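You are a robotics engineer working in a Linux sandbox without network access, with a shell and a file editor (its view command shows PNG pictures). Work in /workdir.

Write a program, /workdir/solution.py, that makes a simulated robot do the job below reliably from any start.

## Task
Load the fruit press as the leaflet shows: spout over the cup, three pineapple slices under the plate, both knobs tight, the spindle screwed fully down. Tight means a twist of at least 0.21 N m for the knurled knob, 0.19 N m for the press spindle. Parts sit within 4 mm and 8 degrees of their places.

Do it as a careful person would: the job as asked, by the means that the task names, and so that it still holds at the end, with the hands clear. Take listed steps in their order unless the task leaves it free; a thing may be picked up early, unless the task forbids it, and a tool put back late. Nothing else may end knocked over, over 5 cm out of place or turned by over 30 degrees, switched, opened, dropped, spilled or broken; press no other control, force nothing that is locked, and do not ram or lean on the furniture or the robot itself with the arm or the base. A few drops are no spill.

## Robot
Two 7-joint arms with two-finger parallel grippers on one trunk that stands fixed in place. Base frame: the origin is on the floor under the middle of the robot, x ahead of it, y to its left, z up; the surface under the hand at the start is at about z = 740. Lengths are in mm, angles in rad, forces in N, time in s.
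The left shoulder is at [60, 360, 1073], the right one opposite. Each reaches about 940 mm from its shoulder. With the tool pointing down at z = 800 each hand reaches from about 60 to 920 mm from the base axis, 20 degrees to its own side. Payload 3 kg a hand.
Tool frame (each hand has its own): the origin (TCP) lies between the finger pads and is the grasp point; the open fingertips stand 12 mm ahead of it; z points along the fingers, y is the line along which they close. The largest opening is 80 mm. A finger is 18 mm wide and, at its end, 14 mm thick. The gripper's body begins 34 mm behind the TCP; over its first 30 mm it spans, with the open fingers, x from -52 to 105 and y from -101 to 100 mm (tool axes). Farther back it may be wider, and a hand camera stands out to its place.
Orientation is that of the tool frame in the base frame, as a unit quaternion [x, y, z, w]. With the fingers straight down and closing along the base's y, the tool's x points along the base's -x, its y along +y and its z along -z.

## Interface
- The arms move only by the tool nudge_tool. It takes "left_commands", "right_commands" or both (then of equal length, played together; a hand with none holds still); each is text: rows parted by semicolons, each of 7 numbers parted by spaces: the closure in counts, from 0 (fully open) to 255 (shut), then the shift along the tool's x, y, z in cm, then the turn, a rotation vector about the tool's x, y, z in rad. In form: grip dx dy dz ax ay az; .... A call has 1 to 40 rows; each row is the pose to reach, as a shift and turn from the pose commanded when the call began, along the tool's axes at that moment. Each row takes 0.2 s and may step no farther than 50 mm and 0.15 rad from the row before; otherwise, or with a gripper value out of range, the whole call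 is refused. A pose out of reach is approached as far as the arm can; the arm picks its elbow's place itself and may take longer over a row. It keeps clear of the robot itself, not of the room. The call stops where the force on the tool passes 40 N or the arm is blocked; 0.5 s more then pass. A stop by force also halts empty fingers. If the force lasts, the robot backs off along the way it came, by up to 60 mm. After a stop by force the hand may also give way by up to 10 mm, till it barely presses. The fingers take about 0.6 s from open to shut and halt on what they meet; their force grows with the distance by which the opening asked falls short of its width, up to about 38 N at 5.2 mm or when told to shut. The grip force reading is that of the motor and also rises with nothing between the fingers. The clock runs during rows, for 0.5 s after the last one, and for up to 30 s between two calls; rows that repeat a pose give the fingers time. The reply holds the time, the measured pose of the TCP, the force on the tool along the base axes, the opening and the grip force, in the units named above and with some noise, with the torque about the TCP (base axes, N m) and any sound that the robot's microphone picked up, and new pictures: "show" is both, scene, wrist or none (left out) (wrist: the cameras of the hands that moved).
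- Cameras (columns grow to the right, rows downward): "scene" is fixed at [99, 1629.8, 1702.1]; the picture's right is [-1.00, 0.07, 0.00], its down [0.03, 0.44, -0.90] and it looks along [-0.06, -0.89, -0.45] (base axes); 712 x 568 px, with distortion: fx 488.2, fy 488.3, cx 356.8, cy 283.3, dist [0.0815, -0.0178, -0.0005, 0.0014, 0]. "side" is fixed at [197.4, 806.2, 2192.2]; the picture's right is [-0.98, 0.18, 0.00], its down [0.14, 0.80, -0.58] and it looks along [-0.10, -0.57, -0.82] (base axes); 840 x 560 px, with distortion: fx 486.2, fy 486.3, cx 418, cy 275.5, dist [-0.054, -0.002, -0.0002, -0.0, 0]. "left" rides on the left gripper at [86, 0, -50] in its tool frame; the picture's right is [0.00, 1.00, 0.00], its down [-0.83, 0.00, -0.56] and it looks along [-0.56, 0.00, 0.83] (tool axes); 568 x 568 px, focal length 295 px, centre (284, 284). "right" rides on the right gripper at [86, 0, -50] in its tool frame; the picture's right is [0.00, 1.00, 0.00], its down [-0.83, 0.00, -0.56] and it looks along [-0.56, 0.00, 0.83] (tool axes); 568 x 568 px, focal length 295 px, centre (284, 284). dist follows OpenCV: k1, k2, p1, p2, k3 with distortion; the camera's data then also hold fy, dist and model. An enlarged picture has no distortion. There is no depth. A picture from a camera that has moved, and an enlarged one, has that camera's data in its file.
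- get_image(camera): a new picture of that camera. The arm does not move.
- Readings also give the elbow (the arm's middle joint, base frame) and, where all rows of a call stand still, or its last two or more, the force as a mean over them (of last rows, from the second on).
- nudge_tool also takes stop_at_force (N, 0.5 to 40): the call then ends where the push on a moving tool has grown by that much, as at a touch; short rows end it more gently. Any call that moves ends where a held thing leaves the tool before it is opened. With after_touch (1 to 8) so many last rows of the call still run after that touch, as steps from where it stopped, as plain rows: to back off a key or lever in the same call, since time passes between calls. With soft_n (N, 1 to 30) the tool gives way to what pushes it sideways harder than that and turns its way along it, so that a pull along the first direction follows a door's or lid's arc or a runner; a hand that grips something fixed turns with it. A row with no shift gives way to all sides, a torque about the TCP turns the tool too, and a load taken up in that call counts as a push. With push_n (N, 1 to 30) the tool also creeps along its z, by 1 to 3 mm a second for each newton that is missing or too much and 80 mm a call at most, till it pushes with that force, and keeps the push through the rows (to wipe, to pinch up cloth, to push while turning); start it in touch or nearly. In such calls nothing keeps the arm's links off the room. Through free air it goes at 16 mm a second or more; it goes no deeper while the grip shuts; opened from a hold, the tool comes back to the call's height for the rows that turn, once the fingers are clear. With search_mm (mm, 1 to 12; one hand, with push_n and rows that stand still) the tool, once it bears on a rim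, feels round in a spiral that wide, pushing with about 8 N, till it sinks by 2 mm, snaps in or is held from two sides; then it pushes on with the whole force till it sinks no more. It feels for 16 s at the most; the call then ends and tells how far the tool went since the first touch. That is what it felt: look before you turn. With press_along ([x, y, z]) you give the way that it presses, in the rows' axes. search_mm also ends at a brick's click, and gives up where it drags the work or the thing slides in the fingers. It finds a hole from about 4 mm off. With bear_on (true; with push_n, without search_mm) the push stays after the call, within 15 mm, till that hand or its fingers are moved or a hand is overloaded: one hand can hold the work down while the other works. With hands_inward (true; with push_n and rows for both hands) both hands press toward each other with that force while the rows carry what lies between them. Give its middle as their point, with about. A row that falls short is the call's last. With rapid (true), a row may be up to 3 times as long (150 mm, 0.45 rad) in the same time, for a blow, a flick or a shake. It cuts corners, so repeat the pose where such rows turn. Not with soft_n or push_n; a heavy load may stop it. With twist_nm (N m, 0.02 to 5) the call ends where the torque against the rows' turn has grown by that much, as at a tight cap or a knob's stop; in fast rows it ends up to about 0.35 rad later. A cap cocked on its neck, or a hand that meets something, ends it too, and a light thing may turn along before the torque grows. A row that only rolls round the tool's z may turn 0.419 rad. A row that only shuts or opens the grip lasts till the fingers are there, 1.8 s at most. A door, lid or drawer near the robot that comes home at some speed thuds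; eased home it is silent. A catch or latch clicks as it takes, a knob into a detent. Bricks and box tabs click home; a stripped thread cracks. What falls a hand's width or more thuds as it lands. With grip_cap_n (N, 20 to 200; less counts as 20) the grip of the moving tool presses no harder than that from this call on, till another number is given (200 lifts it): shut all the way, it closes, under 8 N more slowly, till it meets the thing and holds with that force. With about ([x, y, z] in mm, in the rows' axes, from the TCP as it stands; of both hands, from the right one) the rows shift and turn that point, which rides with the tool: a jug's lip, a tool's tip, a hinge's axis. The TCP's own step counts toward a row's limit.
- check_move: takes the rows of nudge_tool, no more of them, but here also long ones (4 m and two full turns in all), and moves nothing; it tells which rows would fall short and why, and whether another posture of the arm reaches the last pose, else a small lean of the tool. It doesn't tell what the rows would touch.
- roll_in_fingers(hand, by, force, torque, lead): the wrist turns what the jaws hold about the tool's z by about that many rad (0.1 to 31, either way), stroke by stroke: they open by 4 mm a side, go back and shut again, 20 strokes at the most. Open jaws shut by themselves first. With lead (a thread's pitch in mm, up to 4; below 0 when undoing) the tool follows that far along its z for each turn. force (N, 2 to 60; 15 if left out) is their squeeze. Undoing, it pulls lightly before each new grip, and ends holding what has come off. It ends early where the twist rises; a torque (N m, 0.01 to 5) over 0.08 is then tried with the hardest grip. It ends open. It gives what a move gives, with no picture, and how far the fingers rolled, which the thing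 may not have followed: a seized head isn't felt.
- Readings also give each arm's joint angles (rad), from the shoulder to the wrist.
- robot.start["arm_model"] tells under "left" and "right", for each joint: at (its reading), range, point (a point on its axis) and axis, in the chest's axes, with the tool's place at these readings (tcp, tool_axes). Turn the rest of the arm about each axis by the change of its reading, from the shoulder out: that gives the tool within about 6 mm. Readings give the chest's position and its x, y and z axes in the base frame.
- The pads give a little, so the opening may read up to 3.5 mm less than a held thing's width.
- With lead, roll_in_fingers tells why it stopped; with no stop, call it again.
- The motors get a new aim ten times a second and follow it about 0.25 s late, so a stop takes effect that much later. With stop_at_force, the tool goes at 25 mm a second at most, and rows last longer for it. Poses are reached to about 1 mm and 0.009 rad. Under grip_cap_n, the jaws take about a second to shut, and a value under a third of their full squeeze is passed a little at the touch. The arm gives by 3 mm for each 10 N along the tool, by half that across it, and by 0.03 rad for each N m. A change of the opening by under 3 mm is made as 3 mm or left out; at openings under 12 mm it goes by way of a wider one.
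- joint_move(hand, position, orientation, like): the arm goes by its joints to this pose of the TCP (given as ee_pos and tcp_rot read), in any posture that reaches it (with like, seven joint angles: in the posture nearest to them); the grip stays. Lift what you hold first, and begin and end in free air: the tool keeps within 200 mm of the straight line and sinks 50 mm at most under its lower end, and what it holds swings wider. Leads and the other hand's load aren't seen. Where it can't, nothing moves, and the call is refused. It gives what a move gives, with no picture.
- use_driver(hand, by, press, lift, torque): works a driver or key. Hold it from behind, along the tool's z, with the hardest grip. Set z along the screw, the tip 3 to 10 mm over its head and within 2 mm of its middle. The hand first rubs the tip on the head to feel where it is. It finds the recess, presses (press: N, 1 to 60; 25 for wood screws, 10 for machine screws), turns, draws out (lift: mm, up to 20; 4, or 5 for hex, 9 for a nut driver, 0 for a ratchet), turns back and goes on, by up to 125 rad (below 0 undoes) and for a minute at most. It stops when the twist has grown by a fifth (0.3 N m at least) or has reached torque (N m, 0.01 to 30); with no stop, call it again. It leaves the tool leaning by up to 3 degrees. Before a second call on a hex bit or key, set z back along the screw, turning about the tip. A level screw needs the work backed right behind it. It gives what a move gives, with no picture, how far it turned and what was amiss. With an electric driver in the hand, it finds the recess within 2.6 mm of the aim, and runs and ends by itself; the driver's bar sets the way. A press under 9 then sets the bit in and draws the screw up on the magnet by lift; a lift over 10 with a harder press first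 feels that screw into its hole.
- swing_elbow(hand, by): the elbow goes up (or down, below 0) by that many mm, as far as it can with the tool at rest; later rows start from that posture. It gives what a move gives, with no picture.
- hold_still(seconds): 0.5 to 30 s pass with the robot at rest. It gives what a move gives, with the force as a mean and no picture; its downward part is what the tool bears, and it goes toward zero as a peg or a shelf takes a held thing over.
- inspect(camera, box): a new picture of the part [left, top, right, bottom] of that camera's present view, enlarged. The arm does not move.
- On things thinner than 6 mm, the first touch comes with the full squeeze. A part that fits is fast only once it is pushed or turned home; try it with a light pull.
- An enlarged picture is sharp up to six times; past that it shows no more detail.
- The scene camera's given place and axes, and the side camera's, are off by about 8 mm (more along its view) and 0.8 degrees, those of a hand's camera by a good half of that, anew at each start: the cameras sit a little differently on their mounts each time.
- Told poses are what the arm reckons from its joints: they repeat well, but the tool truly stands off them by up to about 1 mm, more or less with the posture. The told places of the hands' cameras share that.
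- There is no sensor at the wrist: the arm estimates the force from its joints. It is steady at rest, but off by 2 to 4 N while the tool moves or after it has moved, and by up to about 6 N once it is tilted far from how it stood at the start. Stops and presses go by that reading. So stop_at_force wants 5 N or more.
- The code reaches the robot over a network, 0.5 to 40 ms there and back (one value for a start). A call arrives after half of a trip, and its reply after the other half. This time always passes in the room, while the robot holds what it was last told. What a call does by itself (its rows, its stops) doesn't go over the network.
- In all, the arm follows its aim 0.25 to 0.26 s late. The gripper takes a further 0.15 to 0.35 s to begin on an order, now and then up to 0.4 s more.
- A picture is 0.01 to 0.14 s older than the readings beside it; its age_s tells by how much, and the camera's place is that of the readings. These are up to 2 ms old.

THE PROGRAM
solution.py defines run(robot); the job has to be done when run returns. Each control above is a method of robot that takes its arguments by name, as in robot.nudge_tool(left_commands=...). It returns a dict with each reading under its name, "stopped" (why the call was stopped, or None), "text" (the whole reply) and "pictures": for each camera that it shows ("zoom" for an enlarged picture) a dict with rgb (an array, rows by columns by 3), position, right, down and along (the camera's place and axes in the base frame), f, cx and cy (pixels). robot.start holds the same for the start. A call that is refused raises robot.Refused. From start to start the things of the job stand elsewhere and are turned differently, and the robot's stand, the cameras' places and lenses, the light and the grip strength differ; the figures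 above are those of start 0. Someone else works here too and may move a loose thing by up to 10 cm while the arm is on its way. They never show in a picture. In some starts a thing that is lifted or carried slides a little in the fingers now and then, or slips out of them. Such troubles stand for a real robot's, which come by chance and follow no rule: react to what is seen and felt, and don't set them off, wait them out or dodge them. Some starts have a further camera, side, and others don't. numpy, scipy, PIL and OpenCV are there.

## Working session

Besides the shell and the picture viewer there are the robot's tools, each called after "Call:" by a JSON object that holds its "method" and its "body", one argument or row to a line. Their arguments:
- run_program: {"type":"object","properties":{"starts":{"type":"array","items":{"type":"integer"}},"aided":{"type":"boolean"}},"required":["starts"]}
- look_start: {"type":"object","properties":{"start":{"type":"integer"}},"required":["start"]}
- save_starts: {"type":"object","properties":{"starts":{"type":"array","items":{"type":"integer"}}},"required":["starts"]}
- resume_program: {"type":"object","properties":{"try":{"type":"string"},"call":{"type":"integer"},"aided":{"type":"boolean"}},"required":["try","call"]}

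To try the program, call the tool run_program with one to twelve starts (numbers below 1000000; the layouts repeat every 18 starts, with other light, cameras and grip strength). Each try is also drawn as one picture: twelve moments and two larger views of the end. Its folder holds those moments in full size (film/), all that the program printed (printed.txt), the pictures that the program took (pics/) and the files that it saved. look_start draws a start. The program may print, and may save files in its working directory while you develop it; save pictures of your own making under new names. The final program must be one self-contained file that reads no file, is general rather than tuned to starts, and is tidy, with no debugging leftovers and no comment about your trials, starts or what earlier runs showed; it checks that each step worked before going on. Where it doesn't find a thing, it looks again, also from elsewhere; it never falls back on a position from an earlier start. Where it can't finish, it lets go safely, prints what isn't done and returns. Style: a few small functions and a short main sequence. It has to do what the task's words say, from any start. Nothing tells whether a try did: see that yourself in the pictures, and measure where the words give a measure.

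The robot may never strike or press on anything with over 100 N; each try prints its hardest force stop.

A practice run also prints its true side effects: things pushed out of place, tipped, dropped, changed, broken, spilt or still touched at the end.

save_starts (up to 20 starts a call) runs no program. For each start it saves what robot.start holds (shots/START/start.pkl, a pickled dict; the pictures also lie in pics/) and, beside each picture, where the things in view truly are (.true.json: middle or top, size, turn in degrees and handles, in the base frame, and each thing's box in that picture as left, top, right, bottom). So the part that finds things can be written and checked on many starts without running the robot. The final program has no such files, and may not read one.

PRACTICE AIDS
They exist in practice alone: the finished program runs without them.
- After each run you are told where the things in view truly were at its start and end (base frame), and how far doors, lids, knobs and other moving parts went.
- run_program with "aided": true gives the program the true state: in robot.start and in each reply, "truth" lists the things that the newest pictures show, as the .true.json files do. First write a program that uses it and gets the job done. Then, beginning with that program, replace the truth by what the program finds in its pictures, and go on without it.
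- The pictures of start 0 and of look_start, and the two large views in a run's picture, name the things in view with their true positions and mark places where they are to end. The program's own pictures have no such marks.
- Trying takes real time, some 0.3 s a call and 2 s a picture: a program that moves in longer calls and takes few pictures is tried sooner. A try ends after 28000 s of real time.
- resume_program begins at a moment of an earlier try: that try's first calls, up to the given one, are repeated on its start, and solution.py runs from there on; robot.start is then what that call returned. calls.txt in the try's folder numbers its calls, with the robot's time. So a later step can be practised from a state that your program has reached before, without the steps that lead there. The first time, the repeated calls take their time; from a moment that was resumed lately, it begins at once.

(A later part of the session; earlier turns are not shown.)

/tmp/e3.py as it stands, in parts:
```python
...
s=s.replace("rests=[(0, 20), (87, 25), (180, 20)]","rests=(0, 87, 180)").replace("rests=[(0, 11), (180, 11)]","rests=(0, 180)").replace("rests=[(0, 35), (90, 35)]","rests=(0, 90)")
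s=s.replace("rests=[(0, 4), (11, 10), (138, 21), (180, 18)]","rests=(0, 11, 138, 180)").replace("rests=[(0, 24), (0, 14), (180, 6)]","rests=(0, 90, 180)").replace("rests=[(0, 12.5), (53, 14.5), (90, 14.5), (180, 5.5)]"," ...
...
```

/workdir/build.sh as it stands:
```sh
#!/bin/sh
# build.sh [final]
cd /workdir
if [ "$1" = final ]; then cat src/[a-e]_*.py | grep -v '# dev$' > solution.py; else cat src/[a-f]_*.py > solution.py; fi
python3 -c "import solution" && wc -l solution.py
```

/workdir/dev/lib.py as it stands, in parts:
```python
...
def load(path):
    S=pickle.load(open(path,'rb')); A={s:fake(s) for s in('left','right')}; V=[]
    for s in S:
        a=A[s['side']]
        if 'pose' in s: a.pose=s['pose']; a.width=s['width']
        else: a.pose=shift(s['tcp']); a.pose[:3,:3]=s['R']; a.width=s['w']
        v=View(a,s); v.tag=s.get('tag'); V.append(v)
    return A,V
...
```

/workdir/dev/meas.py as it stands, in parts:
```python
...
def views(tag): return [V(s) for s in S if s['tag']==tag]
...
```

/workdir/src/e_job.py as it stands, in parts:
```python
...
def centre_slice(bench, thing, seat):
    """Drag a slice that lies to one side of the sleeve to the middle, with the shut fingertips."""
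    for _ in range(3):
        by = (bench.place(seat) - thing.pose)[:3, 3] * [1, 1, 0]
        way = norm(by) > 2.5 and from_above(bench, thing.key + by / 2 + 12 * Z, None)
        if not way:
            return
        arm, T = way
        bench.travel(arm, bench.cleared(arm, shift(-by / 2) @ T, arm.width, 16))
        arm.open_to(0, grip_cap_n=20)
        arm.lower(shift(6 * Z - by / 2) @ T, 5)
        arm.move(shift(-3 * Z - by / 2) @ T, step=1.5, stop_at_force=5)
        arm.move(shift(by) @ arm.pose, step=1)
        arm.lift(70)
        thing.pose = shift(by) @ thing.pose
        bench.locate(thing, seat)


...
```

Call:
{"method": "run_program", "body": {
  "starts": [139,140,141,143,144,145,146,147]
}}

```text
start 139: the program ran to its end; ended at 1531 s after 664 calls; force stops 0; side effects: none; picture: runs/046_start139/film.png
truly, at the start (base frame, mm): fruit press frame middle [609.0, -6.0, 829.0], turned -96.0 degrees; juice cup middle [679.0, 364.0, 764.0], turned -85.0 degrees; spouted juice pan middle [714.0, 218.0, 755.0], turned -85.0 degrees; perforated sleeve middle [742.0, 329.0, 779.0], turned -85.0 degrees; pineapple slice middle [589.0, 433.0, 748.0], turned 129.0 degrees; pineapple slice middle [491.0, 272.0, 748.0], turned -56.0 degrees; pineapple slice middle [608.0, 181.0, 752.0], turned 15.0 degrees; press plate middle [484.0, -289.0, 751.0], turned 50.0 degrees; press crossbar middle [632.0, -260.0, 770.0], turned -86.0 degrees; knurled knob middle [559.0, -204.0, 759.0], turned -48.0 degrees; knurled knob middle [556.0, -404.0, 754.0], turned -5.0 degrees; press spindle middle [715.0, -204.0, 762.0], turned 175.0 degrees; press parts board middle [632.0, -260.0, 765.0], turned -86.0 degrees; red press tray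 middle [672.0, 272.0, 745.0], turned -85.0 degrees
truly, at the end (base frame, mm): fruit press frame middle [609.0, -6.0, 829.0], turned -96.0 degrees; juice cup middle [547.0, 0.0, 772.0], turned -80.0 degrees; spouted juice pan middle [624.0, -8.0, 807.0], turned -96.0 degrees; perforated sleeve middle [639.0, -9.0, 835.0], turned -118.0 degrees; pineapple slice middle [640.0, -11.0, 846.0], turned 106.0 degrees; pineapple slice middle [640.0, -12.0, 829.0], turned -79.0 degrees; pineapple slice middle [640.0, -8.0, 812.0], turned -8.0 degrees; press plate middle [640.0, -9.0, 866.0], turned 61.0 degrees; press crossbar middle [639.0, -9.0, 902.0], turned -96.0 degrees; knurled knob middle [646.0, 59.0, 915.0], turned -73.0 degrees; knurled knob middle [631.0, -77.0, 915.0], turned -102.0 degrees; press spindle middle [639.0, -9.0, 924.0], turned -108.0 degrees
pan: stopped in row 4 (left hand): the held thing left the tool; the commanded pose is now the measured one; trying again

start 140: the program ran to its end; ended at 1643 s after 708 calls; force stops 0; side effects: none; picture: runs/046_start140/film.png
truly, at the start (base frame, mm): fruit press frame middle [674.0, -93.0, 829.0], turned -97.0 degrees; juice cup middle [698.0, 266.0, 764.0], turned -91.0 degrees; spouted juice pan middle [717.0, 117.0, 755.0], turned -91.0 degrees; perforated sleeve middle [757.0, 224.0, 779.0], turned -91.0 degrees; pineapple slice middle [596.0, 274.0, 752.0], turned 137.0 degrees; pineapple slice middle [414.0, 132.0, 748.0], turned 151.0 degrees; pineapple slice middle [607.0, 92.0, 752.0], turned 9.0 degrees; press plate middle [507.0, -454.0, 751.0], turned 169.0 degrees; press crossbar middle [656.0, -354.0, 770.0], turned -91.0 degrees; knurled knob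 middle [717.0, -274.0, 759.0], turned -94.0 degrees; knurled knob middle [629.0, -522.0, 749.0], turned 73.0 degrees; press spindle middle [602.0, -257.0, 766.0], turned 50.0 degrees; red press tray middle [681.0, 176.0, 745.0], turned -91.0 degrees; press parts board middle [656.0, -354.0, 765.0], turned -91.0 degrees
truly, at the end (base frame, mm): fruit press frame middle [674.0, -93.0, 829.0], turned -97.0 degrees; juice cup middle [613.0, -85.0, 772.0], turned -71.0 degrees; spouted juice pan middle [690.0, -95.0, 807.0], turned -97.0 degrees; perforated sleeve middle [704.0, -98.0, 835.0], turned -112.0 degrees; pineapple slice middle [704.0, -96.0, 846.0], turned 140.0 degrees; pineapple slice middle [703.0, -98.0, 829.0], turned 136.0 degrees; pineapple slice middle [705.0, -97.0, 812.0], turned 10.0 degrees; press plate middle [705.0, -99.0, 866.0], turned -126.0 degrees; press crossbar middle [704.0, -96.0, 902.0], turned -98.0 degrees; knurled knob middle [712.0, -29.0, 915.0], turned -111.0 degrees; knurled knob middle [695.0, -164.0, 915.0], turned 73.0 degrees; press spindle middle [704.0, -96.0, 924.0], turned 102.0 degrees; press parts board middle [656.0, -354.0, 765.0], turned -91.0 degrees

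start 141: the program ran to its end; ended at 1408 s after 596 calls; force stops 0; side effects: none; picture: runs/046_start141/film.png
truly, at the start (base frame, mm): fruit press frame middle [618.0, -1.0, 829.0], turned -84.0 degrees; juice cup middle [658.0, 420.0, 760.0], turned -115.0 degrees; spouted juice pan middle [669.0, 200.0, 755.0], turned -90.0 degrees; perforated sleeve middle [707.0, 308.0, 779.0], turned -90.0 degrees; pineapple slice middle [560.0, 345.0, 752.0], turned -90.0 degrees; pineapple slice middle [559.0, 259.0, 752.0], turned -40.0 degrees; pineapple slice middle [559.0, 173.0, 752.0], turned 10.0 degrees; press plate middle [461.0, -295.0, 757.0], turned -14.0 degrees; press crossbar middle [600.0, -255.0, 770.0], turned -90.0 degrees; knurled knob middle [538.0, -195.0, 759.0], turned -104.0 degrees; knurled knob middle [469.0, -411.0, 749.0], turned -124.0 degrees; press spindle middle [692.0, -304.0, 767.0], turned 68.0 degrees; red press tray middle [631.0, 258.0, 745.0], turned -90.0 degrees; press parts board middle [600.0, -255.0, 765.0], turned -90.0 degrees
truly, at the end (base frame, mm): fruit press frame middle [618.0, -1.0, 829.0], turned -84.0 degrees; juice cup middle [556.0, -7.0, 772.0], turned -101.0 degrees; spouted juice pan middle [633.0, 0.0, 807.0], turned -84.0 degrees; perforated sleeve middle [648.0, 1.0, 835.0], turned -108.0 degrees; pineapple slice middle [649.0, 1.0, 829.0], turned -56.0 degrees; pineapple slice middle [649.0, -2.0, 812.0], turned -6.0 degrees; press plate middle [648.0, 1.0, 866.0], turned 9.0 degrees; press crossbar middle [648.0, 2.0, 902.0], turned -84.0 degrees; knurled knob middle [640.0, 70.0, 915.0], turned -125.0 degrees; knurled knob middle [655.0, -65.0, 915.0], turned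 -117.0 degrees; press spindle middle [648.0, 2.0, 924.0], turned 112.0 degrees; press parts board middle [600.0, -255.0, 765.0], turned -90.0 degrees

start 143: the program ran to its end; ended at 1512 s after 652 calls; force stops 0; side effects: none; picture: runs/046_start143/film.png
truly, at the start (base frame, mm): fruit press frame middle [701.0, -139.0, 829.0], turned -94.0 degrees; juice cup middle [745.0, 280.0, 760.0], turned -131.0 degrees; spouted juice pan middle [771.0, 69.0, 755.0], turned -85.0 degrees; perforated sleeve middle [798.0, 180.0, 779.0], turned -85.0 degrees; pineapple slice middle [647.0, 116.0, 752.0], turned -175.0 degrees; pineapple slice middle [497.0, 200.0, 748.0], turned 118.0 degrees; pineapple slice middle [665.0, 31.0, 752.0], turned 15.0 degrees; press plate middle [554.0, -521.0, 757.0], turned 41.0 degrees; press crossbar middle [690.0, -403.0, 770.0], turned -89.0 degrees; knurled knob middle [773.0, -354.0, 759.0], turned 25.0 degrees; knurled knob middle [539.0, -423.0, 749.0], turned 161.0 degrees; press spindle middle [773.0, -520.0, 762.0], turned -89.0 degrees; red press tray middle [728.0, 123.0, 745.0], turned -85.0 degrees; press parts board middle [690.0, -403.0, 765.0], turned -89.0 degrees
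truly, at the end (base frame, mm): fruit press frame middle [701.0, -140.0, 829.0], turned -94.0 degrees; juice cup middle [638.0, -134.0, 772.0], turned -113.0 degrees; spouted juice pan middle [717.0, -142.0, 807.0], turned -94.0 degrees; perforated sleeve middle [732.0, -141.0, 835.0], turned -129.0 degrees; pineapple slice middle [732.0, -138.0, 829.0], turned -179.0 degrees; pineapple slice middle [731.0, -141.0, 846.0], turned 97.0 degrees; pineapple slice middle [732.0, -142.0, 812.0], turned 21.0 degrees; press plate middle [732.0, -141.0, 866.0], turned 67.0 degrees; press crossbar middle [732.0, -142.0, 902.0], turned -94.0 degrees; knurled knob middle [736.0, -74.0, 915.0], turned 2.0 degrees; knurled knob middle [726.0, -210.0, 915.0], turned 155.0 degrees; press spindle middle [732.0, -142.0, 924.0], turned -146.0 degrees; press parts board middle [687.0, -402.0, 765.0], turned -88.0 degrees
spindle: it is not where it was; trying again

start 144: the program ran to its end; ended at 1630 s after 661 calls; force stops 0; side effects: none; picture: runs/046_start144/film.png
truly, at the start (base frame, mm): fruit press frame middle [673.0, -36.0, 829.0], turned 1.0 degrees; juice cup middle [725.0, 305.0, 764.0], turned -90.0 degrees; spouted juice pan middle [747.0, 157.0, 755.0], turned -90.0 degrees; perforated sleeve middle [785.0, 265.0, 779.0], turned -90.0 degrees; pineapple slice middle [638.0, 301.0, 752.0], turned -90.0 degrees; pineapple slice middle [502.0, 183.0, 748.0], turned -27.0 degrees; pineapple slice middle [629.0, 161.0, 752.0], turned -163.0 degrees; press plate middle [555.0, -463.0, 757.0], turned 93.0 degrees; press crossbar middle [703.0, -350.0, 770.0], turned -97.0 degrees; knurled knob middle [815.0, -441.0, 754.0], turned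 -20.0 degrees; knurled knob middle [597.0, -399.0, 759.0], turned 88.0 degrees; press spindle middle [631.0, -241.0, 765.0], turned 100.0 degrees; press parts board middle [703.0, -350.0, 765.0], turned -97.0 degrees; red press tray middle [710.0, 215.0, 745.0], turned -90.0 degrees; fruit press leaflet middle [967.0, -32.0, 873.0], turned -93.0 degrees
truly, at the end (base frame, mm): fruit press frame middle [673.0, -36.0, 829.0], turned 1.0 degrees; juice cup middle [674.0, -98.0, 772.0], turned -134.0 degrees; spouted juice pan middle [673.0, -21.0, 807.0], turned 1.0 degrees; perforated sleeve middle [673.0, -7.0, 835.0], turned -86.0 degrees; pineapple slice middle [671.0, -4.0, 846.0], turned -89.0 degrees; pineapple slice middle [670.0, -5.0, 829.0], turned -2.0 degrees; pineapple slice middle [673.0, -8.0, 812.0], turned -137.0 degrees; press plate middle [672.0, -7.0, 866.0], turned 126.0 degrees; press crossbar middle [673.0, -5.0, 902.0], turned 1.0 degrees; knurled knob middle [741.0, -4.0, 915.0], turned -128.0 degrees; knurled knob middle [605.0, -7.0, 915.0], turned 113.0 degrees; press spindle middle [673.0, -5.0, 924.0], turned -109.0 degrees

start 145: the program ran to its end; ended at 1537 s after 626 calls; force stops 0; side effects: none; picture: runs/046_start145/film.png
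truly, at the start (base frame, mm): fruit press frame middle [648.0, -180.0, 829.0], turned -90.0 degrees; juice cup middle [675.0, 155.0, 764.0], turned -90.0 degrees; spouted juice pan middle [697.0, 7.0, 755.0], turned -90.0 degrees; perforated sleeve middle [735.0, 115.0, 779.0], turned -90.0 degrees; pineapple slice middle [526.0, 223.0, 748.0], turned -50.0 degrees; pineapple slice middle [412.0, 38.0, 748.0], turned 127.0 degrees; pineapple slice middle [588.0, -21.0, 752.0], turned 10.0 degrees; press plate middle [571.0, -614.0, 751.0], turned -47.0 degrees; press crossbar middle [659.0, -458.0, 770.0], turned -93.0 degrees; knurled knob middle [563.0, -362.0, 759.0], turned -146.0 degrees; knurled knob middle [503.0, -511.0, 749.0], turned 116.0 degrees; press spindle middle [760.0, -358.0, 764.0], turned 45.0 degrees; press parts board middle [659.0, -458.0, 765.0], turned -93.0 degrees; red press tray middle [660.0, 65.0, 745.0], turned -90.0 degrees
truly, at the end (base frame, mm): fruit press frame middle [648.0, -180.0, 829.0], turned -90.0 degrees; juice cup middle [587.0, -181.0, 772.0], turned -57.0 degrees; spouted juice pan middle [664.0, -180.0, 807.0], turned -90.0 degrees; perforated sleeve middle [679.0, -180.0, 835.0], turned -112.0 degrees; pineapple slice middle [678.0, -181.0, 846.0], turned -64.0 degrees; pineapple slice middle [679.0, -178.0, 829.0], turned 93.0 degrees; pineapple slice middle [679.0, -179.0, 812.0], turned -13.0 degrees; press plate middle [679.0, -180.0, 866.0], turned -5.0 degrees; press crossbar middle [679.0, -180.0, 902.0], turned -90.0 degrees; knurled knob middle [678.0, -112.0, 915.0], turned -160.0 degrees; knurled knob middle [678.0, -248.0, 915.0], turned 133.0 degrees; press spindle middle [679.0, -180.0, 924.0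], turned -127.0 degrees; press parts board middle [659.0, -458.0, 765.0], turned -93.0 degrees

start 146: the program ran to its end; ended at 1436 s after 621 calls; force stops 0; side effects: none; picture: runs/046_start146/film.png
truly, at the start (base frame, mm): fruit press frame middle [642.0, -113.0, 829.0], turned -92.0 degrees; juice cup middle [736.0, 322.0, 760.0], turned 62.0 degrees; spouted juice pan middle [698.0, 93.0, 755.0], turned -92.0 degrees; perforated sleeve middle [739.0, 200.0, 779.0], turned -92.0 degrees; pineapple slice middle [593.0, 241.0, 752.0], turned -92.0 degrees; pineapple slice middle [518.0, 276.0, 748.0], turned -103.0 degrees; pineapple slice middle [587.0, 69.0, 752.0], turned 8.0 degrees; press plate middle [510.0, -442.0, 751.0], turned 168.0 degrees; press crossbar middle [652.0, -366.0, 770.0], turned -82.0 degrees; knurled knob middle [738.0, -493.0, 754.0], turned 17.0 degrees; knurled knob middle [591.0, -396.0, 759.0], turned -16.0 degrees; press spindle middle [746.0, -390.0, 762.0], turned 111.0 degrees; press parts board middle [652.0, -366.0, 765.0], turned -82.0 degrees; red press tray middle [662.0, 152.0, 745.0], turned -92.0 degrees; fruit press leaflet middle [919.0, -65.0, 873.0], turned -92.0 degrees
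truly, at the end (base frame, mm): fruit press frame middle [642.0, -113.0, 829.0], turned -92.0 degrees; juice cup middle [579.0, -109.0, 772.0], turned 85.0 degrees; spouted juice pan middle [657.0, -113.0, 807.0], turned -92.0 degrees; perforated sleeve middle [672.0, -114.0, 835.0], turned -108.0 degrees; pineapple slice middle [675.0, -113.0, 829.0], turned -76.0 degrees; pineapple slice middle [673.0, -114.0, 812.0], turned -6.0 degrees; press plate middle [673.0, -114.0, 866.0], turned -158.0 degrees; press crossbar middle [673.0, -114.0, 902.0], turned -93.0 degrees; knurled knob middle [669.0, -182.0, 915.0], turned 4.0 degrees; knurled knob middle [675.0, -46.0, 915.0], turned 8.0 degrees; press spindle middle [673.0, -114.0, 924.0], turned -139.0 degrees; press parts board middle [652.0, -366.0, 765.0], turned -82.0 degrees

start 147: the program ran to its end; ended at 1450 s after 592 calls; force stops 0; side effects: none; picture: runs/046_start147/film.png
truly, at the start (base frame, mm): fruit press frame middle [670.0, -56.0, 829.0], turned -89.0 degrees; juice cup middle [697.0, 383.0, 760.0], turned -47.0 degrees; spouted juice pan middle [697.0, 157.0, 755.0], turned -90.0 degrees; perforated sleeve middle [735.0, 265.0, 779.0], turned -90.0 degrees; pineapple slice middle [525.0, 375.0, 748.0], turned 171.0 degrees; pineapple slice middle [448.0, 231.0, 748.0], turned 8.0 degrees; pineapple slice middle [573.0, 127.0, 752.0], turned -24.0 degrees; press plate middle [503.0, -438.0, 751.0], turned 92.0 degrees; press crossbar middle [654.0, -302.0, 770.0], turned -89.0 degrees; knurled knob middle [566.0, -197.0, 759.0], turned -83.0 degrees; knurled knob middle [576.0, -354.0, 759.0], turned -124.0 degrees; press spindle middle [602.0, -262.0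, 767.0], turned 32.0 degrees; red press tray middle [660.0, 215.0, 745.0], turned -90.0 degrees; press parts board middle [654.0, -302.0, 765.0], turned -89.0 degrees
truly, at the end (base frame, mm): fruit press frame middle [670.0, -56.0, 829.0], turned -90.0 degrees; juice cup middle [609.0, -56.0, 772.0], turned -35.0 degrees; spouted juice pan middle [686.0, -56.0, 807.0], turned -89.0 degrees; perforated sleeve middle [701.0, -56.0, 835.0], turned -102.0 degrees; pineapple slice middle [701.0, -55.0, 846.0], turned 165.0 degrees; pineapple slice middle [699.0, -55.0, 829.0], turned -24.0 degrees; pineapple slice middle [700.0, -56.0, 812.0], turned -38.0 degrees; press plate middle [701.0, -57.0, 866.0], turned 120.0 degrees; press crossbar middle [700.0, -55.0, 902.0], turned -90.0 degrees; knurled knob middle [700.0, 12.0, 915.0], turned -131.0 degrees; knurled knob middle [701.0, -124.0, 915.0], turned -114.0 degrees; press spindle middle [700.0, -55.0, 924.0], turned -89.0 degrees; press parts board middle [654.0, -302.0, 765.0], turned -89.0 degrees
```

```bash
cd /workdir; cmp solution.py dev/final_046.py && echo same; ls runs | tail -10; grep -n "^SLICE\|^SLEEVE\|^PLATE\|^PAN\|^FRAME\|^CUP" -A4 src/b_shapes.py | head -60
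```

```text
same
044_start138
045_start138
046_start139
046_start140
046_start141
046_start143
046_start144
046_start145
046_start146
046_start147
128:FRAME = Kind('frame', [
129-    Prism(0, 11, *[(s * x, y, r) for s in BOTH for x, y, r in BASE_CORNERS]),
130-    disc(12, 51, 47), disc(51, 55.7, 58), disc(12, 17.7, 29.5, y=-92), disc(17.7, 17.7, 26.4, y=-92),
131-    *[block(56, 64.3, (50.5, 58.3), (-4.6, 4.6)).placed(turn(Z, a)) for a in (45, 135, 240, 300)],
132-    *[p for s in BOTH for p in (disc(12, 23, 10, 68 * s), disc(23, 152, 7, 68 * s), disc(152, 176.5, 4, 68 * s))]],
--
139:CUP = Kind('cup', [disc(0, 38, 23.6), disc(38, 40.3, 26.3, bore=23.5)], (0, 0, 20),
140-           rests=(0, 87, 180), releases=(0, 15, 87),
141-           grips=[Grip(shift(36 * Z), 49.7, 8), Grip(shift(18 * Z), 47.5, 6)])
142:PAN = Kind('pan', [disc(0, 22, 50, bore=47), disc(0, 4, 47), disc(8, 8, 29), block(0, 12.5, (-10.6, 10.6), (-78, -49))],
143-           (0, 0, 11), period=360, rests=(0, 180), releases=(0, 30, 55),
144-           grips=[Grip(shift(0, -67, 14) @ turn(Z, 90), 21, 4, [0]), Grip(shift(0, -66, 4) @ turn(Z, 90), 21, 4, [0])])
145:SLEEVE = Kind('sleeve', [disc(0, 70, 35.2, bore=32.2), disc(0, 0, 32.2)], (0, 0, 35),
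146-              rests=(0, 90), releases=(0, 15, 90), grips=[Grip(shift(64 * Z), 70, 8)])
147:SLICE = Kind('slice', [disc(0, 16.5, 28.3), disc(16.6, 16.6, 7.3)], (0, 0, 16.5), 'yellow',
148-             grips=[Grip(shift(20 * Z), 54, 3)])
149:PLATE = Kind('plate', [disc(0, 4, 31), disc(5, 22, 11)], (0, 0, 4),
150-             rests=(0, 11, 138, 180), releases=(0, 30, 55, 138, 120, 180),
151-             grips=[Grip(shift(22 * Z), 21, 4), Grip(shift(2 * Z), 62, 5)])
152-BAR = Kind('crossbar', [Prism(0, 13.8, (70, 0, 14), (-76.7, 6.7, 7.3), (-76.7, -6.7, 7.3)),
153-                        disc(14, 19.8, 13.5, bore=9.1), *[disc(14, 14, 4.7, 68 * s) for s in BOTH]],
```

```bash
cd /workdir; for r in runs/035_start*; do echo $r; grep -h "seat slice\|track slice.*\|INSTALL slice\|INSTALL plate" $r/log.txt | grep "seat\|INSTALL" | awk '{ $2=""; print }' | grep -v "\[ *-\?[0-9][0-9][0-9]\?\." | tr '\n' ';' | cut -c1-600; echo; done
```

```text
runs/035_start124

runs/035_start125

runs/035_start126

runs/035_start127

runs/035_start128

runs/035_start129

runs/035_start130

runs/035_start131
grep: runs/035_start124/log.txt: No such file or directory
grep: runs/035_start125/log.txt: No such file or directory
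grep: runs/035_start126/log.txt: No such file or directory
grep: runs/035_start127/log.txt: No such file or directory
grep: runs/035_start128/log.txt: No such file or directory
grep: runs/035_start129/log.txt: No such file or directory
grep: runs/035_start130/log.txt: No such file or directory
grep: runs/035_start131/log.txt: No such file or directory
```

```bash
cd /workdir; ls runs/*/log.txt | awk -F/ '{print $2}' | tr '\n' ' '; echo; for r in $(ls runs/03[2-4]_start*/log.txt); do echo $r; grep -h "seat slice\|seat sleeve\|seat plate\|track slice\|guide sleeve" $r | awk '{ $2=""; print }' | grep -v "moved.*scores \[[0-9.]*\]$" | grep -v "seat [a-z]* \[ *-\?[0-9]\{2,3\}\.\|seat [a-z]* \[.* -\?[0-9]\{2,3\}\." | cut -c1-140; done 2>/dev/null | head -120
```

```text
016_start0 016_start1 016_start4 017_start0 017_start1 017_start14 017_start4 017_start7 019_start10 019_start11 019_start15 019_start17 019_start2 019_start3 019_start5 019_start6 020_start12 020_start13 020_start16 020_start24 020_start28 020_start29 020_start8 020_start9 021_start16 021_start20 021_start25 021_start31 021_start35 021_start42 021_start46 021_start47 022_start25 022_start37 022_start41 022_start42 022_start45 022_start48 022_start50 022_start51 023_start25 023_start48 023_start52 023_start53 023_start54 023_start55 023_start56 024_start57 024_start58 024_start59 024_start60 024_start61 024_start62 024_start63 024_start64 025_start57 025_start58 025_start59 025_start60 025_start61 025_start62 025_start63 025_start64 026_start100 026_start101 026_start102 026_start103 026_start104 026_start105 026_start106 026_start107 027_start106 029_start108 029_start109 029_start110 029_start111 029_start112 029_start113 029_start114 029_start115 030_start106 031_start112 032_start116 032_start117 032_start118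 032_start119 032_start120 032_start121 032_start122 032_start123 033_start116 033_start117 033_start118 033_start119 033_start120 033_start121 033_start122 033_start123 034_start116 
runs/032_start116/log.txt
165  seat sleeve [0.2 0.7 0. ] 0.0
188  guide sleeve 0.73 [630.8 -50.7 835.3] t0.0 [err [-0.2 -0.7 0.3] t0] [ 0.5 -0.3]
200  track slice 0.84 [631.3 -50.3 820.4] t0.0 [err [ 0.3 -1.3 0.2] t0] moved [ 1.1 0.2 -0. ] scores [0.76, 0.84]
200  seat slice [-0.2 1.1 -0. ] 0.0
227  guide sleeve 0.69 [629.5 -51. 835. ] t0.0 [err [-1.5 -1. -0. ] t0] [-0.8 -0.7]
239  track slice 0.83 [631.2 -47.6 837.5] t0.0 [err [ 0.2 -0.6 0.3] t0] moved [ 1. 2.9 -0. ] scores [0.78, 0.83]
239  seat slice [-2.9 1.1 -0. ] 0.0
253  track slice 0.86 [630.5 -50.2 837.7] t0.0 [err [ 0.5 -0.2 0.5] t0] moved [ 0.2 -0. -0. ] scores [0.77, 0.86]
276  guide sleeve 0.68 [630.7 -50.9 835.4] t0.0 [err [-0.3 -0.9 0.4] t0] [ 0.4 -0.9]
288  track slice 0.91 [630.3 -51.6 854.5] t0.0 [err [0.3 0.4 0.3] t0] moved [ 0.2 -1.3 -0. ] scores [0.85, 0.91]
288  seat slice [ 1.2 0.2 -0. ] 0.0
runs/032_start117/log.txt
236  seat sleeve [0.1 0.3 0. ] 0.0
288  guide sleeve 0.69 [ 634.4 -151. 835.1] t0.0 [err [ 0.4 -1. 0.1] t0] [ 0.2 -0.7]
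300  track slice 0.76 [ 633.8 -150.8 820.1] t0.0 [err [-0.2 0.2 -0.1] t0] moved [-0.1 -0.2 -0. ] scores [0.72, 0.76]
300  seat slice [ 0.2 -0. -0. ] 0.0
325  guide sleeve 0.70 [ 634.3 -151.1 834.8] t0.0 [err [ 0.3 -1.1 -0.2] t0] [ 0.3 -0.6]
337  track slice 0.82 [ 633.1 -153.5 837.2] t0.0 [err [ 0.1 -0.5 0. ] t0] moved [-0.8 -3. -0. ] scores [0.75, 0.82]
337  seat slice [ 3. -0.8 -0. ] 0.0
351  track slice 0.79 [ 633.8 -150.6 837.1] t0.0 [err [ 0.8 0.4 -0.1] t0] moved [-0.1 -0.1 -0. ] scores [0.74, 0.79]
375  guide sleeve 0.69 [ 635.2 -149.7 835.4] t0.0 [err [0.2 1.3 0.4] t0] [1.2 0.8]
388  track slice 0.95 [ 637.1 -154.7 854.3] t0.0 [err [ 0.1 -0.7 0.1] t0] moved [ 3.2 -4.4 -0. ] scores [0.85, 0.95]
388  seat slice [ 4.4 3.2 -0. ] 0.0
402  track slice 0.95 [ 634. -150.6 854.2] t0.0 [err [-0. -0.6 -0. ] t0] moved [ 0.2 -0. 0. ] scores [0.86, 0.95]
425  guide sleeve 0.70 [ 635.4 -151.4 834.7] t0.0 [err [ 0.4 -0.4 -0.3] t0] [ 1.5 -1. ]
437  seat plate [1. 1.9 0. ] 0.0
runs/032_start118/log.txt
173  seat sleeve [1.1 0.5 0. ] 0.0
199  guide sleeve 0.70 [ 696.8 -104.9 834.3] t0.0 [err [-1.2 1.1 -0.7] t0] [ 0.4 -0.9]
211  track slice 0.79 [ 697. -104. 819.3] t0.0 [err [-0. 1. -0.9] t0] moved [ 0.8 -0. -0. ] scores [0.7, 0.79]
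211  seat slice [ 0.1 0.7 -0. ] 0.0
236  guide sleeve 0.71 [ 696.9 -105.1 834.3] t0.0 [err [-1.1 0.9 -0.7] t0] [ 0.5 -1.1]
248  track slice 0.85 [ 699.3 -102.7 836.6] t0.0 [err [-1.7 0.3 -0.6] t0] moved [ 3. 1.3 -0. ] scores [0.77, 0.85]
248  seat slice [-0.9 3.1 -0. ] 0.0
262  track slice 0.85 [ 697.5 -103.9 836.5] t0.0 [err [-0.5 1.1 -0.7] t0] moved [1.2 0. 0. ] scores [0.8, 0.85]
285  guide sleeve 0.74 [ 697.1 -105. 834.6] t0.0 [err [-0.9 1. -0.4] t0] [ 0.7 -1. ]
297  track slice 0.85 [ 692.9 -104.9 853.5] t0.0 [err [-0.1 1.1 -0.7] t0] moved [-3.3 -0.9 -0. ] scores [0.77, 0.85]
297  seat slice [ 0.5 -3.4 -0. ] 0.0
311  track slice 0.89 [ 696.5 -104.1 853.5] t0.0 [err [ 0.5 1.9 -0.7] t0] moved [-0. -0.1 0. ] scores [0.83, 0.89]
334  guide sleeve 0.71 [ 696.6 -104.6 834.3] t0.0 [err [-0.4 1.4 -0.7] t0] [ 0. -0.5]
346  seat plate [0.2 0.2 0. ] 0.0
runs/032_start119/log.txt
178  seat sleeve [ 0.8 -0. -0. ] 0.0
204  guide sleeve 0.71 [ 753.6 -106.9 835.3] t0.0 [err [-0.4 0.1 0.3] t0] [-0.5 -0.8]
216  track slice 0.69 [ 755.3 -107.5 820.6] t0.0 [err [ 0.3 -0.5 0.4] t0] moved [ 1. -1. -0.] scores [0.68, 0.69]
216  seat slice [ 1.1 1. -0. ] 0.0
249  guide sleeve 0.67 [ 753.5 -107.1 835.3] t0.0 [err [-0.5 -0.1 0.3] t0] [-0.8 -0.7]
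261  track slice 0.78 [ 756.6 -108.3 837.5] t0.0 [err [ 0.6 -1.3 0.3] t0] moved [ 2.4 -1.9 -0. ] scores [0.73, 0.78]
261  seat slice [ 1.9 2.4 -0. ] 0.0
275  track slice 0.81 [ 755. -106.1 837.8] t0.0 [err [ 1. -1.1 0.6] t0] moved [ 0.9 0.2 -0. ] scores [0.75, 0.81]
300  guide sleeve 0.72 [ 753.5 -107. 835. ] t0.0 [err [-0.5 -0. -0. ] t0] [-0.8 -0.8]
312  track slice 0.88 [ 752.7 -104.3 854.4] t0.0 [err [ 0.7 -1.3 0.2] t0] moved [-1.4 2.2 -0. ] scores [0.81, 0.88]
312  seat slice [-2.2 -1.3 -0. ] 0.0
326  track slice 0.91 [ 754. -105.6 854.6] t0.0 [err [ 0. -0.6 0.4] t0] moved [ 0. 1. -0.] scores [0.81, 0.91]
356  guide sleeve 0.66 [ 753.8 -107.1 834.9] t0.0 [err [-0.2 -0.1 -0.1] t0] [-0.2 -0.5]
368  seat plate [1.9 0. 0. ] 0.0
runs/032_start120/log.txt
176  seat sleeve [-0. -0.5 -0. ] 0.0
201  guide sleeve 0.70 [558. -56.4 835.6] t0.0 [err [0. 0.6 0.6] t0] [ 0.4 -0.1]
213  track slice 0.77 [559.1 -56.6 821.3] t0.0 [err [1.1 0.4 1.1] t0] moved [ 1.2 -0.4 -0. ] scores [0.72, 0.77]
213  seat slice [-0.4 -1.2 -0. ] 0.0
236  guide sleeve 0.74 [558.6 -56.8 835.9] t0.0 [err [0.6 0.2 0.9] t0] [ 0.8 -0.6]
248  track slice 0.82 [557.7 -59.5 838. ] t0.0 [err [-0.3 0.5 0.8] t0] moved [ 0.1 -3.3 -0. ] scores [0.75, 0.82]
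248  seat slice [-3.3 -0. -0. ] 0.0
262  track slice 0.87 [557.9 -56.3 838.1] t0.0 [err [ 0.9 -0.3 0.9] t0] moved [ 0.1 -0. -0. ] scores [0.77, 0.87]
288  guide sleeve 0.70 [558.5 -56.4 835.2] t0.0 [err [ 0.5 -0.4 0.2] t0] [ 0.8 -0.2]
300  track slice 0.86 [556.7 -58.7 854.2] t0.0 [err [-0.3 0.3 0. ] t0] moved [ 0.2 -2. -0. ] scores [0.81, 0.86]
300  seat slice [-1.9 -0. -0. ] 0.0
324  guide sleeve 0.70 [558.8 -56.9 835.9] t0.0 [err [0.8 0.1 0.9] t0] [ 2.2 -0.2]
336  seat plate [-1.1 -1.4 0. ] 0.0
runs/032_start121/log.txt
165  seat sleeve [ 1. 1. -0.] 0.0
191  guide sleeve 0.67 [639. -10. 835.1] t0.0 [err [-0. 0. 0.1] t0] [ 0.5 -0.5]
206  track slice 0.73 [638.8 -8.8 820.9] t0.0 [err [-0.2 1.2 0.7] t0] moved [ 0.7 -0.1 -0. ] scores [0.71, 0.73]
206  seat slice [ 0. 0.7 -0. ] 0.0
232  guide sleeve 0.69 [639.1 -9.7 835.5] t0.0 [err [0.1 0.3 0.5] t0] [ 1.1 -1. ]
244  track slice 0.78 [640.6 -11.7 837.3] t0.0 [err [ 0.6 -0.7 0.1] t0] moved [ 2.1 -2.2 -0. ] scores [0.71, 0.78]
244  seat slice [ 2.1 2.2 -0. ] 0.0
258  track slice 0.81 [638.5 -10.5 837.3] t0.0 [err [ 0.5 -0.5 0.1] t0] moved [-0.2 -1. 0. ] scores [0.76, 0.81]
283  guide sleeve 0.64 [639.1 -10. 835.7] t0.0 [err [ 0.1 -0. 0.7] t0] [ 0.4 -0.6]
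295  track slice 0.91 [640.3 -12.3 854.5] t0.0 [err [ 0.3 -0.3 0.3] t0] moved [ 1.9 -3. -0. ] scores [0.83, 0.91]
295  seat slice [ 2.7 2.2 -0. ] 0.0
309  track slice 0.88 [638.7 -9.4 854.5] t0.0 [err [ 0.7 -0.4 0.3] t0] moved [ 0.1 -0. -0. ] scores [0.77, 0.88]
332  guide sleeve 0.72 [639.4 -10.9 835.2] t0.0 [err [ 0.4 -0.9 0.2] t0] [ 0.7 -1.5]
344  seat plate [0.3 1.2 0. ] 0.0
runs/032_start122/log.txt
178  seat sleeve [0.7 0.4 0. ] 0.0
204  guide sleeve 0.64 [704.3 -97.2 835.4] t0.0 [err [ 0.3 -0.2 0.4] t0] [ 0.4 -0.8]
216  track slice 0.66 [704.8 -96.2 820.5] t0.0 [err [-0.2 0.8 0.3] t0] moved [ 1. -0.3 -0. ] scores [0.58, 0.66]
216  seat slice [ 0.2 1. -0. ] 0.0
239  guide sleeve 0.70 [704.4 -97.2 835.6] t0.0 [err [ 0.4 -0.2 0.6] t0] [ 0.4 -1.3]
252  track slice 0.70 [705.7 -96. 837.6] t0.0 [err [-0.3 1. 0.4] t0] moved [ 2. -0.1 -0. ] scores [0.69, 0.7]
252  seat slice [-0.1 2. -0. ] 0.0
276  guide sleeve 0.66 [703.8 -97.1 835.1] t0.0 [err [-0.2 -0.1 0.1] t0] [-0.1 -1.1]
288  track slice 0.86 [704.3 -96.7 854.9] t0.0 [err [0.3 1.3 0.7] t0] moved [ 0.7 -0.9 -0. ] scores [0.8, 0.86]
288  seat slice [ 0.8 0.8 -0. ] 0.0
312  guide sleeve 0.72 [704.4 -97.1 835.4] t0.0 [err [ 0.4 -0.1 0.4] t0] [ 0.8 -1.3]
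324  seat plate [0.7 1.3 0. ] 0.0
runs/032_start123/log.txt
167  seat sleeve [ 0.1 0.1 -0. ] 0.0
190  guide sleeve 0.71 [647.7 2.3 834.6] t0.0 [err [-0.3 0.3 -0.4] t0] [-0.1 0.1]
202  track slice 0.78 [647.9 1. 819.9] t0.0 [err [-0.1 -1. -0.3] t0] moved [ 0.3 -0.1 -0. ] scores [0.72, 0.78]
202  seat slice [ 0.2 0.2 -0. ] 0.0
227  guide sleeve 0.69 [647.8 2.1 835. ] t0.0 [err [-0.2 0.1 -0. ] t0] [-0.1 0.8]
239  track slice 0.85 [648.6 1.3 836.9] t0.0 [err [ 0.6 -1.7 -0.3] t0] moved [ 1. 0.1 -0. ] scores [0.76, 0.85]
239  seat slice [-0. 1. -0.] 0.0
264  guide sleeve 0.66 [647.8 2.1 834.8] t0.0 [err [-0.2 0.1 -0.2] t0] [0. 0.8]
276  track slice 0.88 [648.4 -2.3 854.1] t0.0 [err [ 0.4 -1.3 -0.1] t0] moved [ 0.9 -3.6 -0. ] scores [0.78, 0.88]
276  seat slice [ 3.7 0.6 -0. ] 0.0
290  track slice 0.94 [647.2 1.5 853.9] t0.0 [err [ 0.2 -1.5 -0.3] t0] moved [-0.2 0.3 -0. ] scores [0.84, 0.94]
runs/033_start116/log.txt
164  seat sleeve [ 0.1 -0.1 0. ] 0.0
187  guide sleeve 0.73 [630.2 -50.7 835.4] t0.0 [err [ 0.2 -0.7 0.4] t0] [-0.2 -0.3]
199  track slice 0.85 [630.4 -50.4 820.7] t0.0 [err [ 0.4 -0.4 0.5] t0] moved [ 0.1 0.1 -0. ] scores [0.77, 0.85]
199  seat slice [-0.1 0.1 -0. ] 0.0
227  guide sleeve 0.71 [628.9 -50.9 835. ] t0.0 [err [-1.1 -0.9 0. ] t0] [-1.4 -0.6]
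240  track slice 0.83 [630.5 -52.5 837.3] t0.0 [err [-0.5 -0.5 0.1] t0] moved [ 0.2 -2.3 -0. ] scores [0.78, 0.83]
240  seat slice [ 2.2 0.2 -0. ] 0.0
264  guide sleeve 0.68 [629.8 -50.7 835.5] t0.0 [err [-0.2 -0.7 0.5] t0] [-0.6 -0.6]
```

```bash
cd /workdir; cat > dev/t35.py <<'EOF'
import pickle,sys,glob,contextlib,numpy as np
for d in sorted(sum([glob.glob('/workdir/runs/%s_start*'%r) for r in sys.argv[1:]],[])):
    V=[]
    try: f=open(d+'/views.pkl','rb')
    except OSError: continue
    with contextlib.suppress(EOFError):
        while True: V.append(pickle.load(f))
    marks=[(int(l.split()[0]),l.split()[3]) for l in open(d+'/log.txt') if 'INSTALL' in l or 'TIGHTEN' in l]
    hist={812:[],829:[],846:[],835:[]}; ax=None
    for v in V:
        fr=[t for t in v['truth'] if 'frame' in t['name']]
        if fr:
            a=np.radians(fr[0]['yaw']); ax=np.array(fr[0]['centre'][:2])+30.3*np.array([-np.sin(a),np.cos(a)])
        if ax is None: continue
        for t in v['truth']:
            if 'slice' in t['name'] or 'sleeve' in t['name']:
                for z in hist:
                    o=np.array(t['centre'][:2])-ax
                    if abs(t['centre'][2]-z)<2 and np.hypot(*o)<10 and ('sleeve' in t['name'])==(z==835):
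                        if not hist[z] or np.hypot(*(o-hist[z][-1][1]))>1.5:
                            st=[m for m in marks if m[0]<=v['n']]
                            hist[z].append((v['n'],o,'%s%d'%(st[-1][1][:3],len(st))))
    print(d.split('/')[-1],' | '.join('%d: '%z+' '.join('%s@%d(%.1f)'%(s,n,np.hypot(*o)) for n,o,s in h) for z,h in hist.items()))
EOF
python3 dev/t35.py 026 029 032 033 025
```

```text
025_start57 812:  | 829:  | 846:  | 835: 
025_start58 812:  | 829:  | 846:  | 835: 
025_start59 812: sli4@358(0.8) | 829: sli5@395(2.8) cro8@625(5.1) | 846: sli6@458(3.4) cro8@625(2.7) | 835: sle3@322(0.5) cro8@625(2.9)
025_start60 812: sli4@465(0.9) | 829: sli5@502(3.0) | 846: sli6@540(0.9) | 835: sle3@428(0.2)
025_start61 812:  | 829:  | 846:  | 835: 
025_start62 812: sli4@314(0.3) | 829: sli5@352(5.0) sli5@366(2.4) sli6@402(4.2) | 846: sli6@402(2.4) | 835: sle3@275(1.0)
025_start63 812: sli4@461(2.4) kno11@1636(1.3) | 829: sli5@498(4.4) sli5@512(1.0) cro8@797(2.3) | 846: sli6@549(3.0) sli6@563(1.0) | 835: sle3@426(1.6)
025_start64 812:  | 829:  | 846:  | 835: 
026_start100 812: sli4@210(1.9) | 829: sli5@247(4.7) sli5@261(1.7) | 846: sli6@296(1.2) | 835: sle3@172(1.9)
026_start101 812: sli4@215(1.4) | 829: sli5@253(2.5) | 846: sli6@292(1.4) | 835: sle3@176(1.4)
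026_start102 812: sli4@213(1.5) | 829: sli5@248(5.1) sli5@262(0.6) | 846: sli6@299(1.8) | 835: sle3@176(1.4) sli5@248(0.9)
026_start103 812: sli4@199(1.2) | 829: sli5@234(1.1) sli6@270(0.9) | 846: sli6@270(3.4) sli6@287(0.2) | 835: sle3@162(0.8)
026_start104 812: sli4@213(1.3) | 829: sli5@248(0.3) sli6@284(2.0) | 846: sli6@284(4.7) sli6@298(0.7) | 835: sle3@175(0.3)
026_start105 812: sli4@444(0.2) | 829: sli5@482(3.8) sli5@498(1.4) | 846: sli6@536(1.2) | 835: sle3@408(1.1)
026_start106 812: sli4@221(0.8) | 829:  | 846:  | 835: sle3@180(0.8)
026_start107 812: sli4@243(1.2) | 829: sli5@280(3.3) sli5@294(1.2) | 846: sli6@331(1.8) | 835: sle3@174(1.2)
029_start108 812: sli4@280(0.6) sli5@321(2.8) | 829: sli5@321(0.9) | 846: sli6@356(3.4) sli6@373(0.6) | 835: sle3@242(0.6)
029_start109 812: sli4@248(0.3) | 829: sli5@285(2.5) | 846: sli6@322(3.7) sli6@336(0.7) | 835: sle3@172(0.3)
029_start110 812: sli4@205(1.2) | 829: sli5@242(2.6) | 846: sli6@279(3.0) sli6@295(1.0) | 835: sle3@170(1.2)
029_start111 812: sli4@208(0.9) | 829: sli5@295(3.5) sli6@331(1.8) kno9@525(2.6) | 846: sli6@331(4.8) sli6@345(0.6) | 835: sle3@170(0.9)
029_start112 812: sli4@220(0.9) | 829: sli5@257(3.4) sli5@271(0.6) | 846: sli6@307(2.3) | 835: sle3@182(0.8) sli5@257(1.4)
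029_start113 812: sli4@204(0.6) | 829: sli5@244(2.7) | 846: sli6@285(6.0) sli6@299(0.9) | 835: sle3@165(0.6)
029_start114 812: sli4@195(2.2) | 829: sli5@233(2.8) | 846: sli6@270(0.8) | 835: sle3@158(2.2)
029_start115 812: sli4@241(3.0) | 829: sli5@276(3.3) | 846: sli6@338(2.3) | 835: sle3@203(1.6)
032_start116 812: sli4@197(1.2) sli6@285(2.6) | 829: sli5@236(3.1) sli5@250(0.3) sli6@285(3.4) | 846: sli6@285(2.0) | 835: sle3@162(0.7)
032_start117 812: sli4@297(1.0) | 829: sli5@334(3.3) sli5@348(1.6) | 846: sli6@385(4.8) sli6@399(0.3) | 835: sle3@233(0.3)
032_start118 812: sli4@208(0.3) | 829: sli5@245(4.6) sli5@259(1.0) | 846: sli6@294(4.1) sli6@308(1.3) | 835: sle3@170(1.2)
032_start119 812: sli4@213(1.7) | 829: sli5@258(2.3) sli5@272(0.6) | 846: sli6@309(3.4) sli6@323(0.6) | 835: sle3@175(1.6)
032_start120 812: sli4@210(1.4) | 829: sli5@245(3.7) sli5@259(0.6) sli6@297(1.5) | 846: sli6@297(2.5) | 835: sle3@173(1.4)
032_start121 812: sli4@202(0.8) | 829: sli5@241(2.0) sli5@255(1.4) | 846: sli6@292(3.0) sli6@306(1.1) | 835: sle3@162(0.8)
032_start122 812: sli4@213(1.0) | 829: sli5@249(2.0) | 846: sli6@285(1.3) | 835: sle3@175(0.3)
032_start123 812: sli4@199(0.2) | 829: sli5@236(0.8) | 846: sli6@273(3.2) sli6@287(1.4) | 835: sle3@164(0.2)
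033_start116 812: sli4@196(0.3) | 829: sli5@237(2.1) | 846: sli6@273(3.1) | 835: sle3@161(0.3)
033_start117 812: sli4@203(1.2) | 829: sli5@241(2.5) | 846: sli6@280(4.0) sli6@294(1.0) | 835: sle3@168(1.2)
033_start118 812: sli4@211(1.0) sli5@248(2.3) | 829: sli5@248(3.9) sli5@262(1.3) kno10@459(0.7) | 846: sli6@297(1.7) | 835: sle3@173(1.2)
033_start119 812: sli4@256(0.6) sli5@338(1.6) | 829: sli5@338(1.5) | 846: sli6@375(2.3) sli6@392(0.6) | 835: sle3@178(0.6)
033_start120 812: sli4@209(1.5) | 829: sli5@244(3.5) sli5@258(1.5) | 846: sli6@296(3.9) sli6@310(0.6) | 835: sle3@172(0.6)
033_start121 812: sli4@226(1.4) kno12@630(0.7) | 829: sli5@261(2.2) sli5@276(0.2) | 846: sli6@314(3.8) sli6@328(0.2) | 835: sle3@188(1.4)
033_start122 812: sli4@213(0.7) | 829: sli5@248(2.5) | 846: sli6@284(3.3) sli6@298(0.3) | 835: sle3@175(0.3)
033_start123 812: sli4@199(0.9) | 829: sli5@237(3.7) sli5@251(0.2) sli6@288(2.2) | 846: sli6@288(3.7) sli6@316(0.2) | 835: sle3@164(0.2)
```

```bash
cd /workdir; sed -i 's/way = norm(by) > 2.5 and from_above/way = norm(by) > 1.5 and from_above/' src/e_job.py; ./build.sh final; cp solution.py dev/final_047.py; diff dev/final_046.py solution.py
```

```text
1489 solution.py
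1315c1315
<         way = norm(by) > 2.5 and from_above(bench, thing.key + by / 2 + 12 * Z, None)
---
>         way = norm(by) > 1.5 and from_above(bench, thing.key + by / 2 + 12 * Z, None)
```

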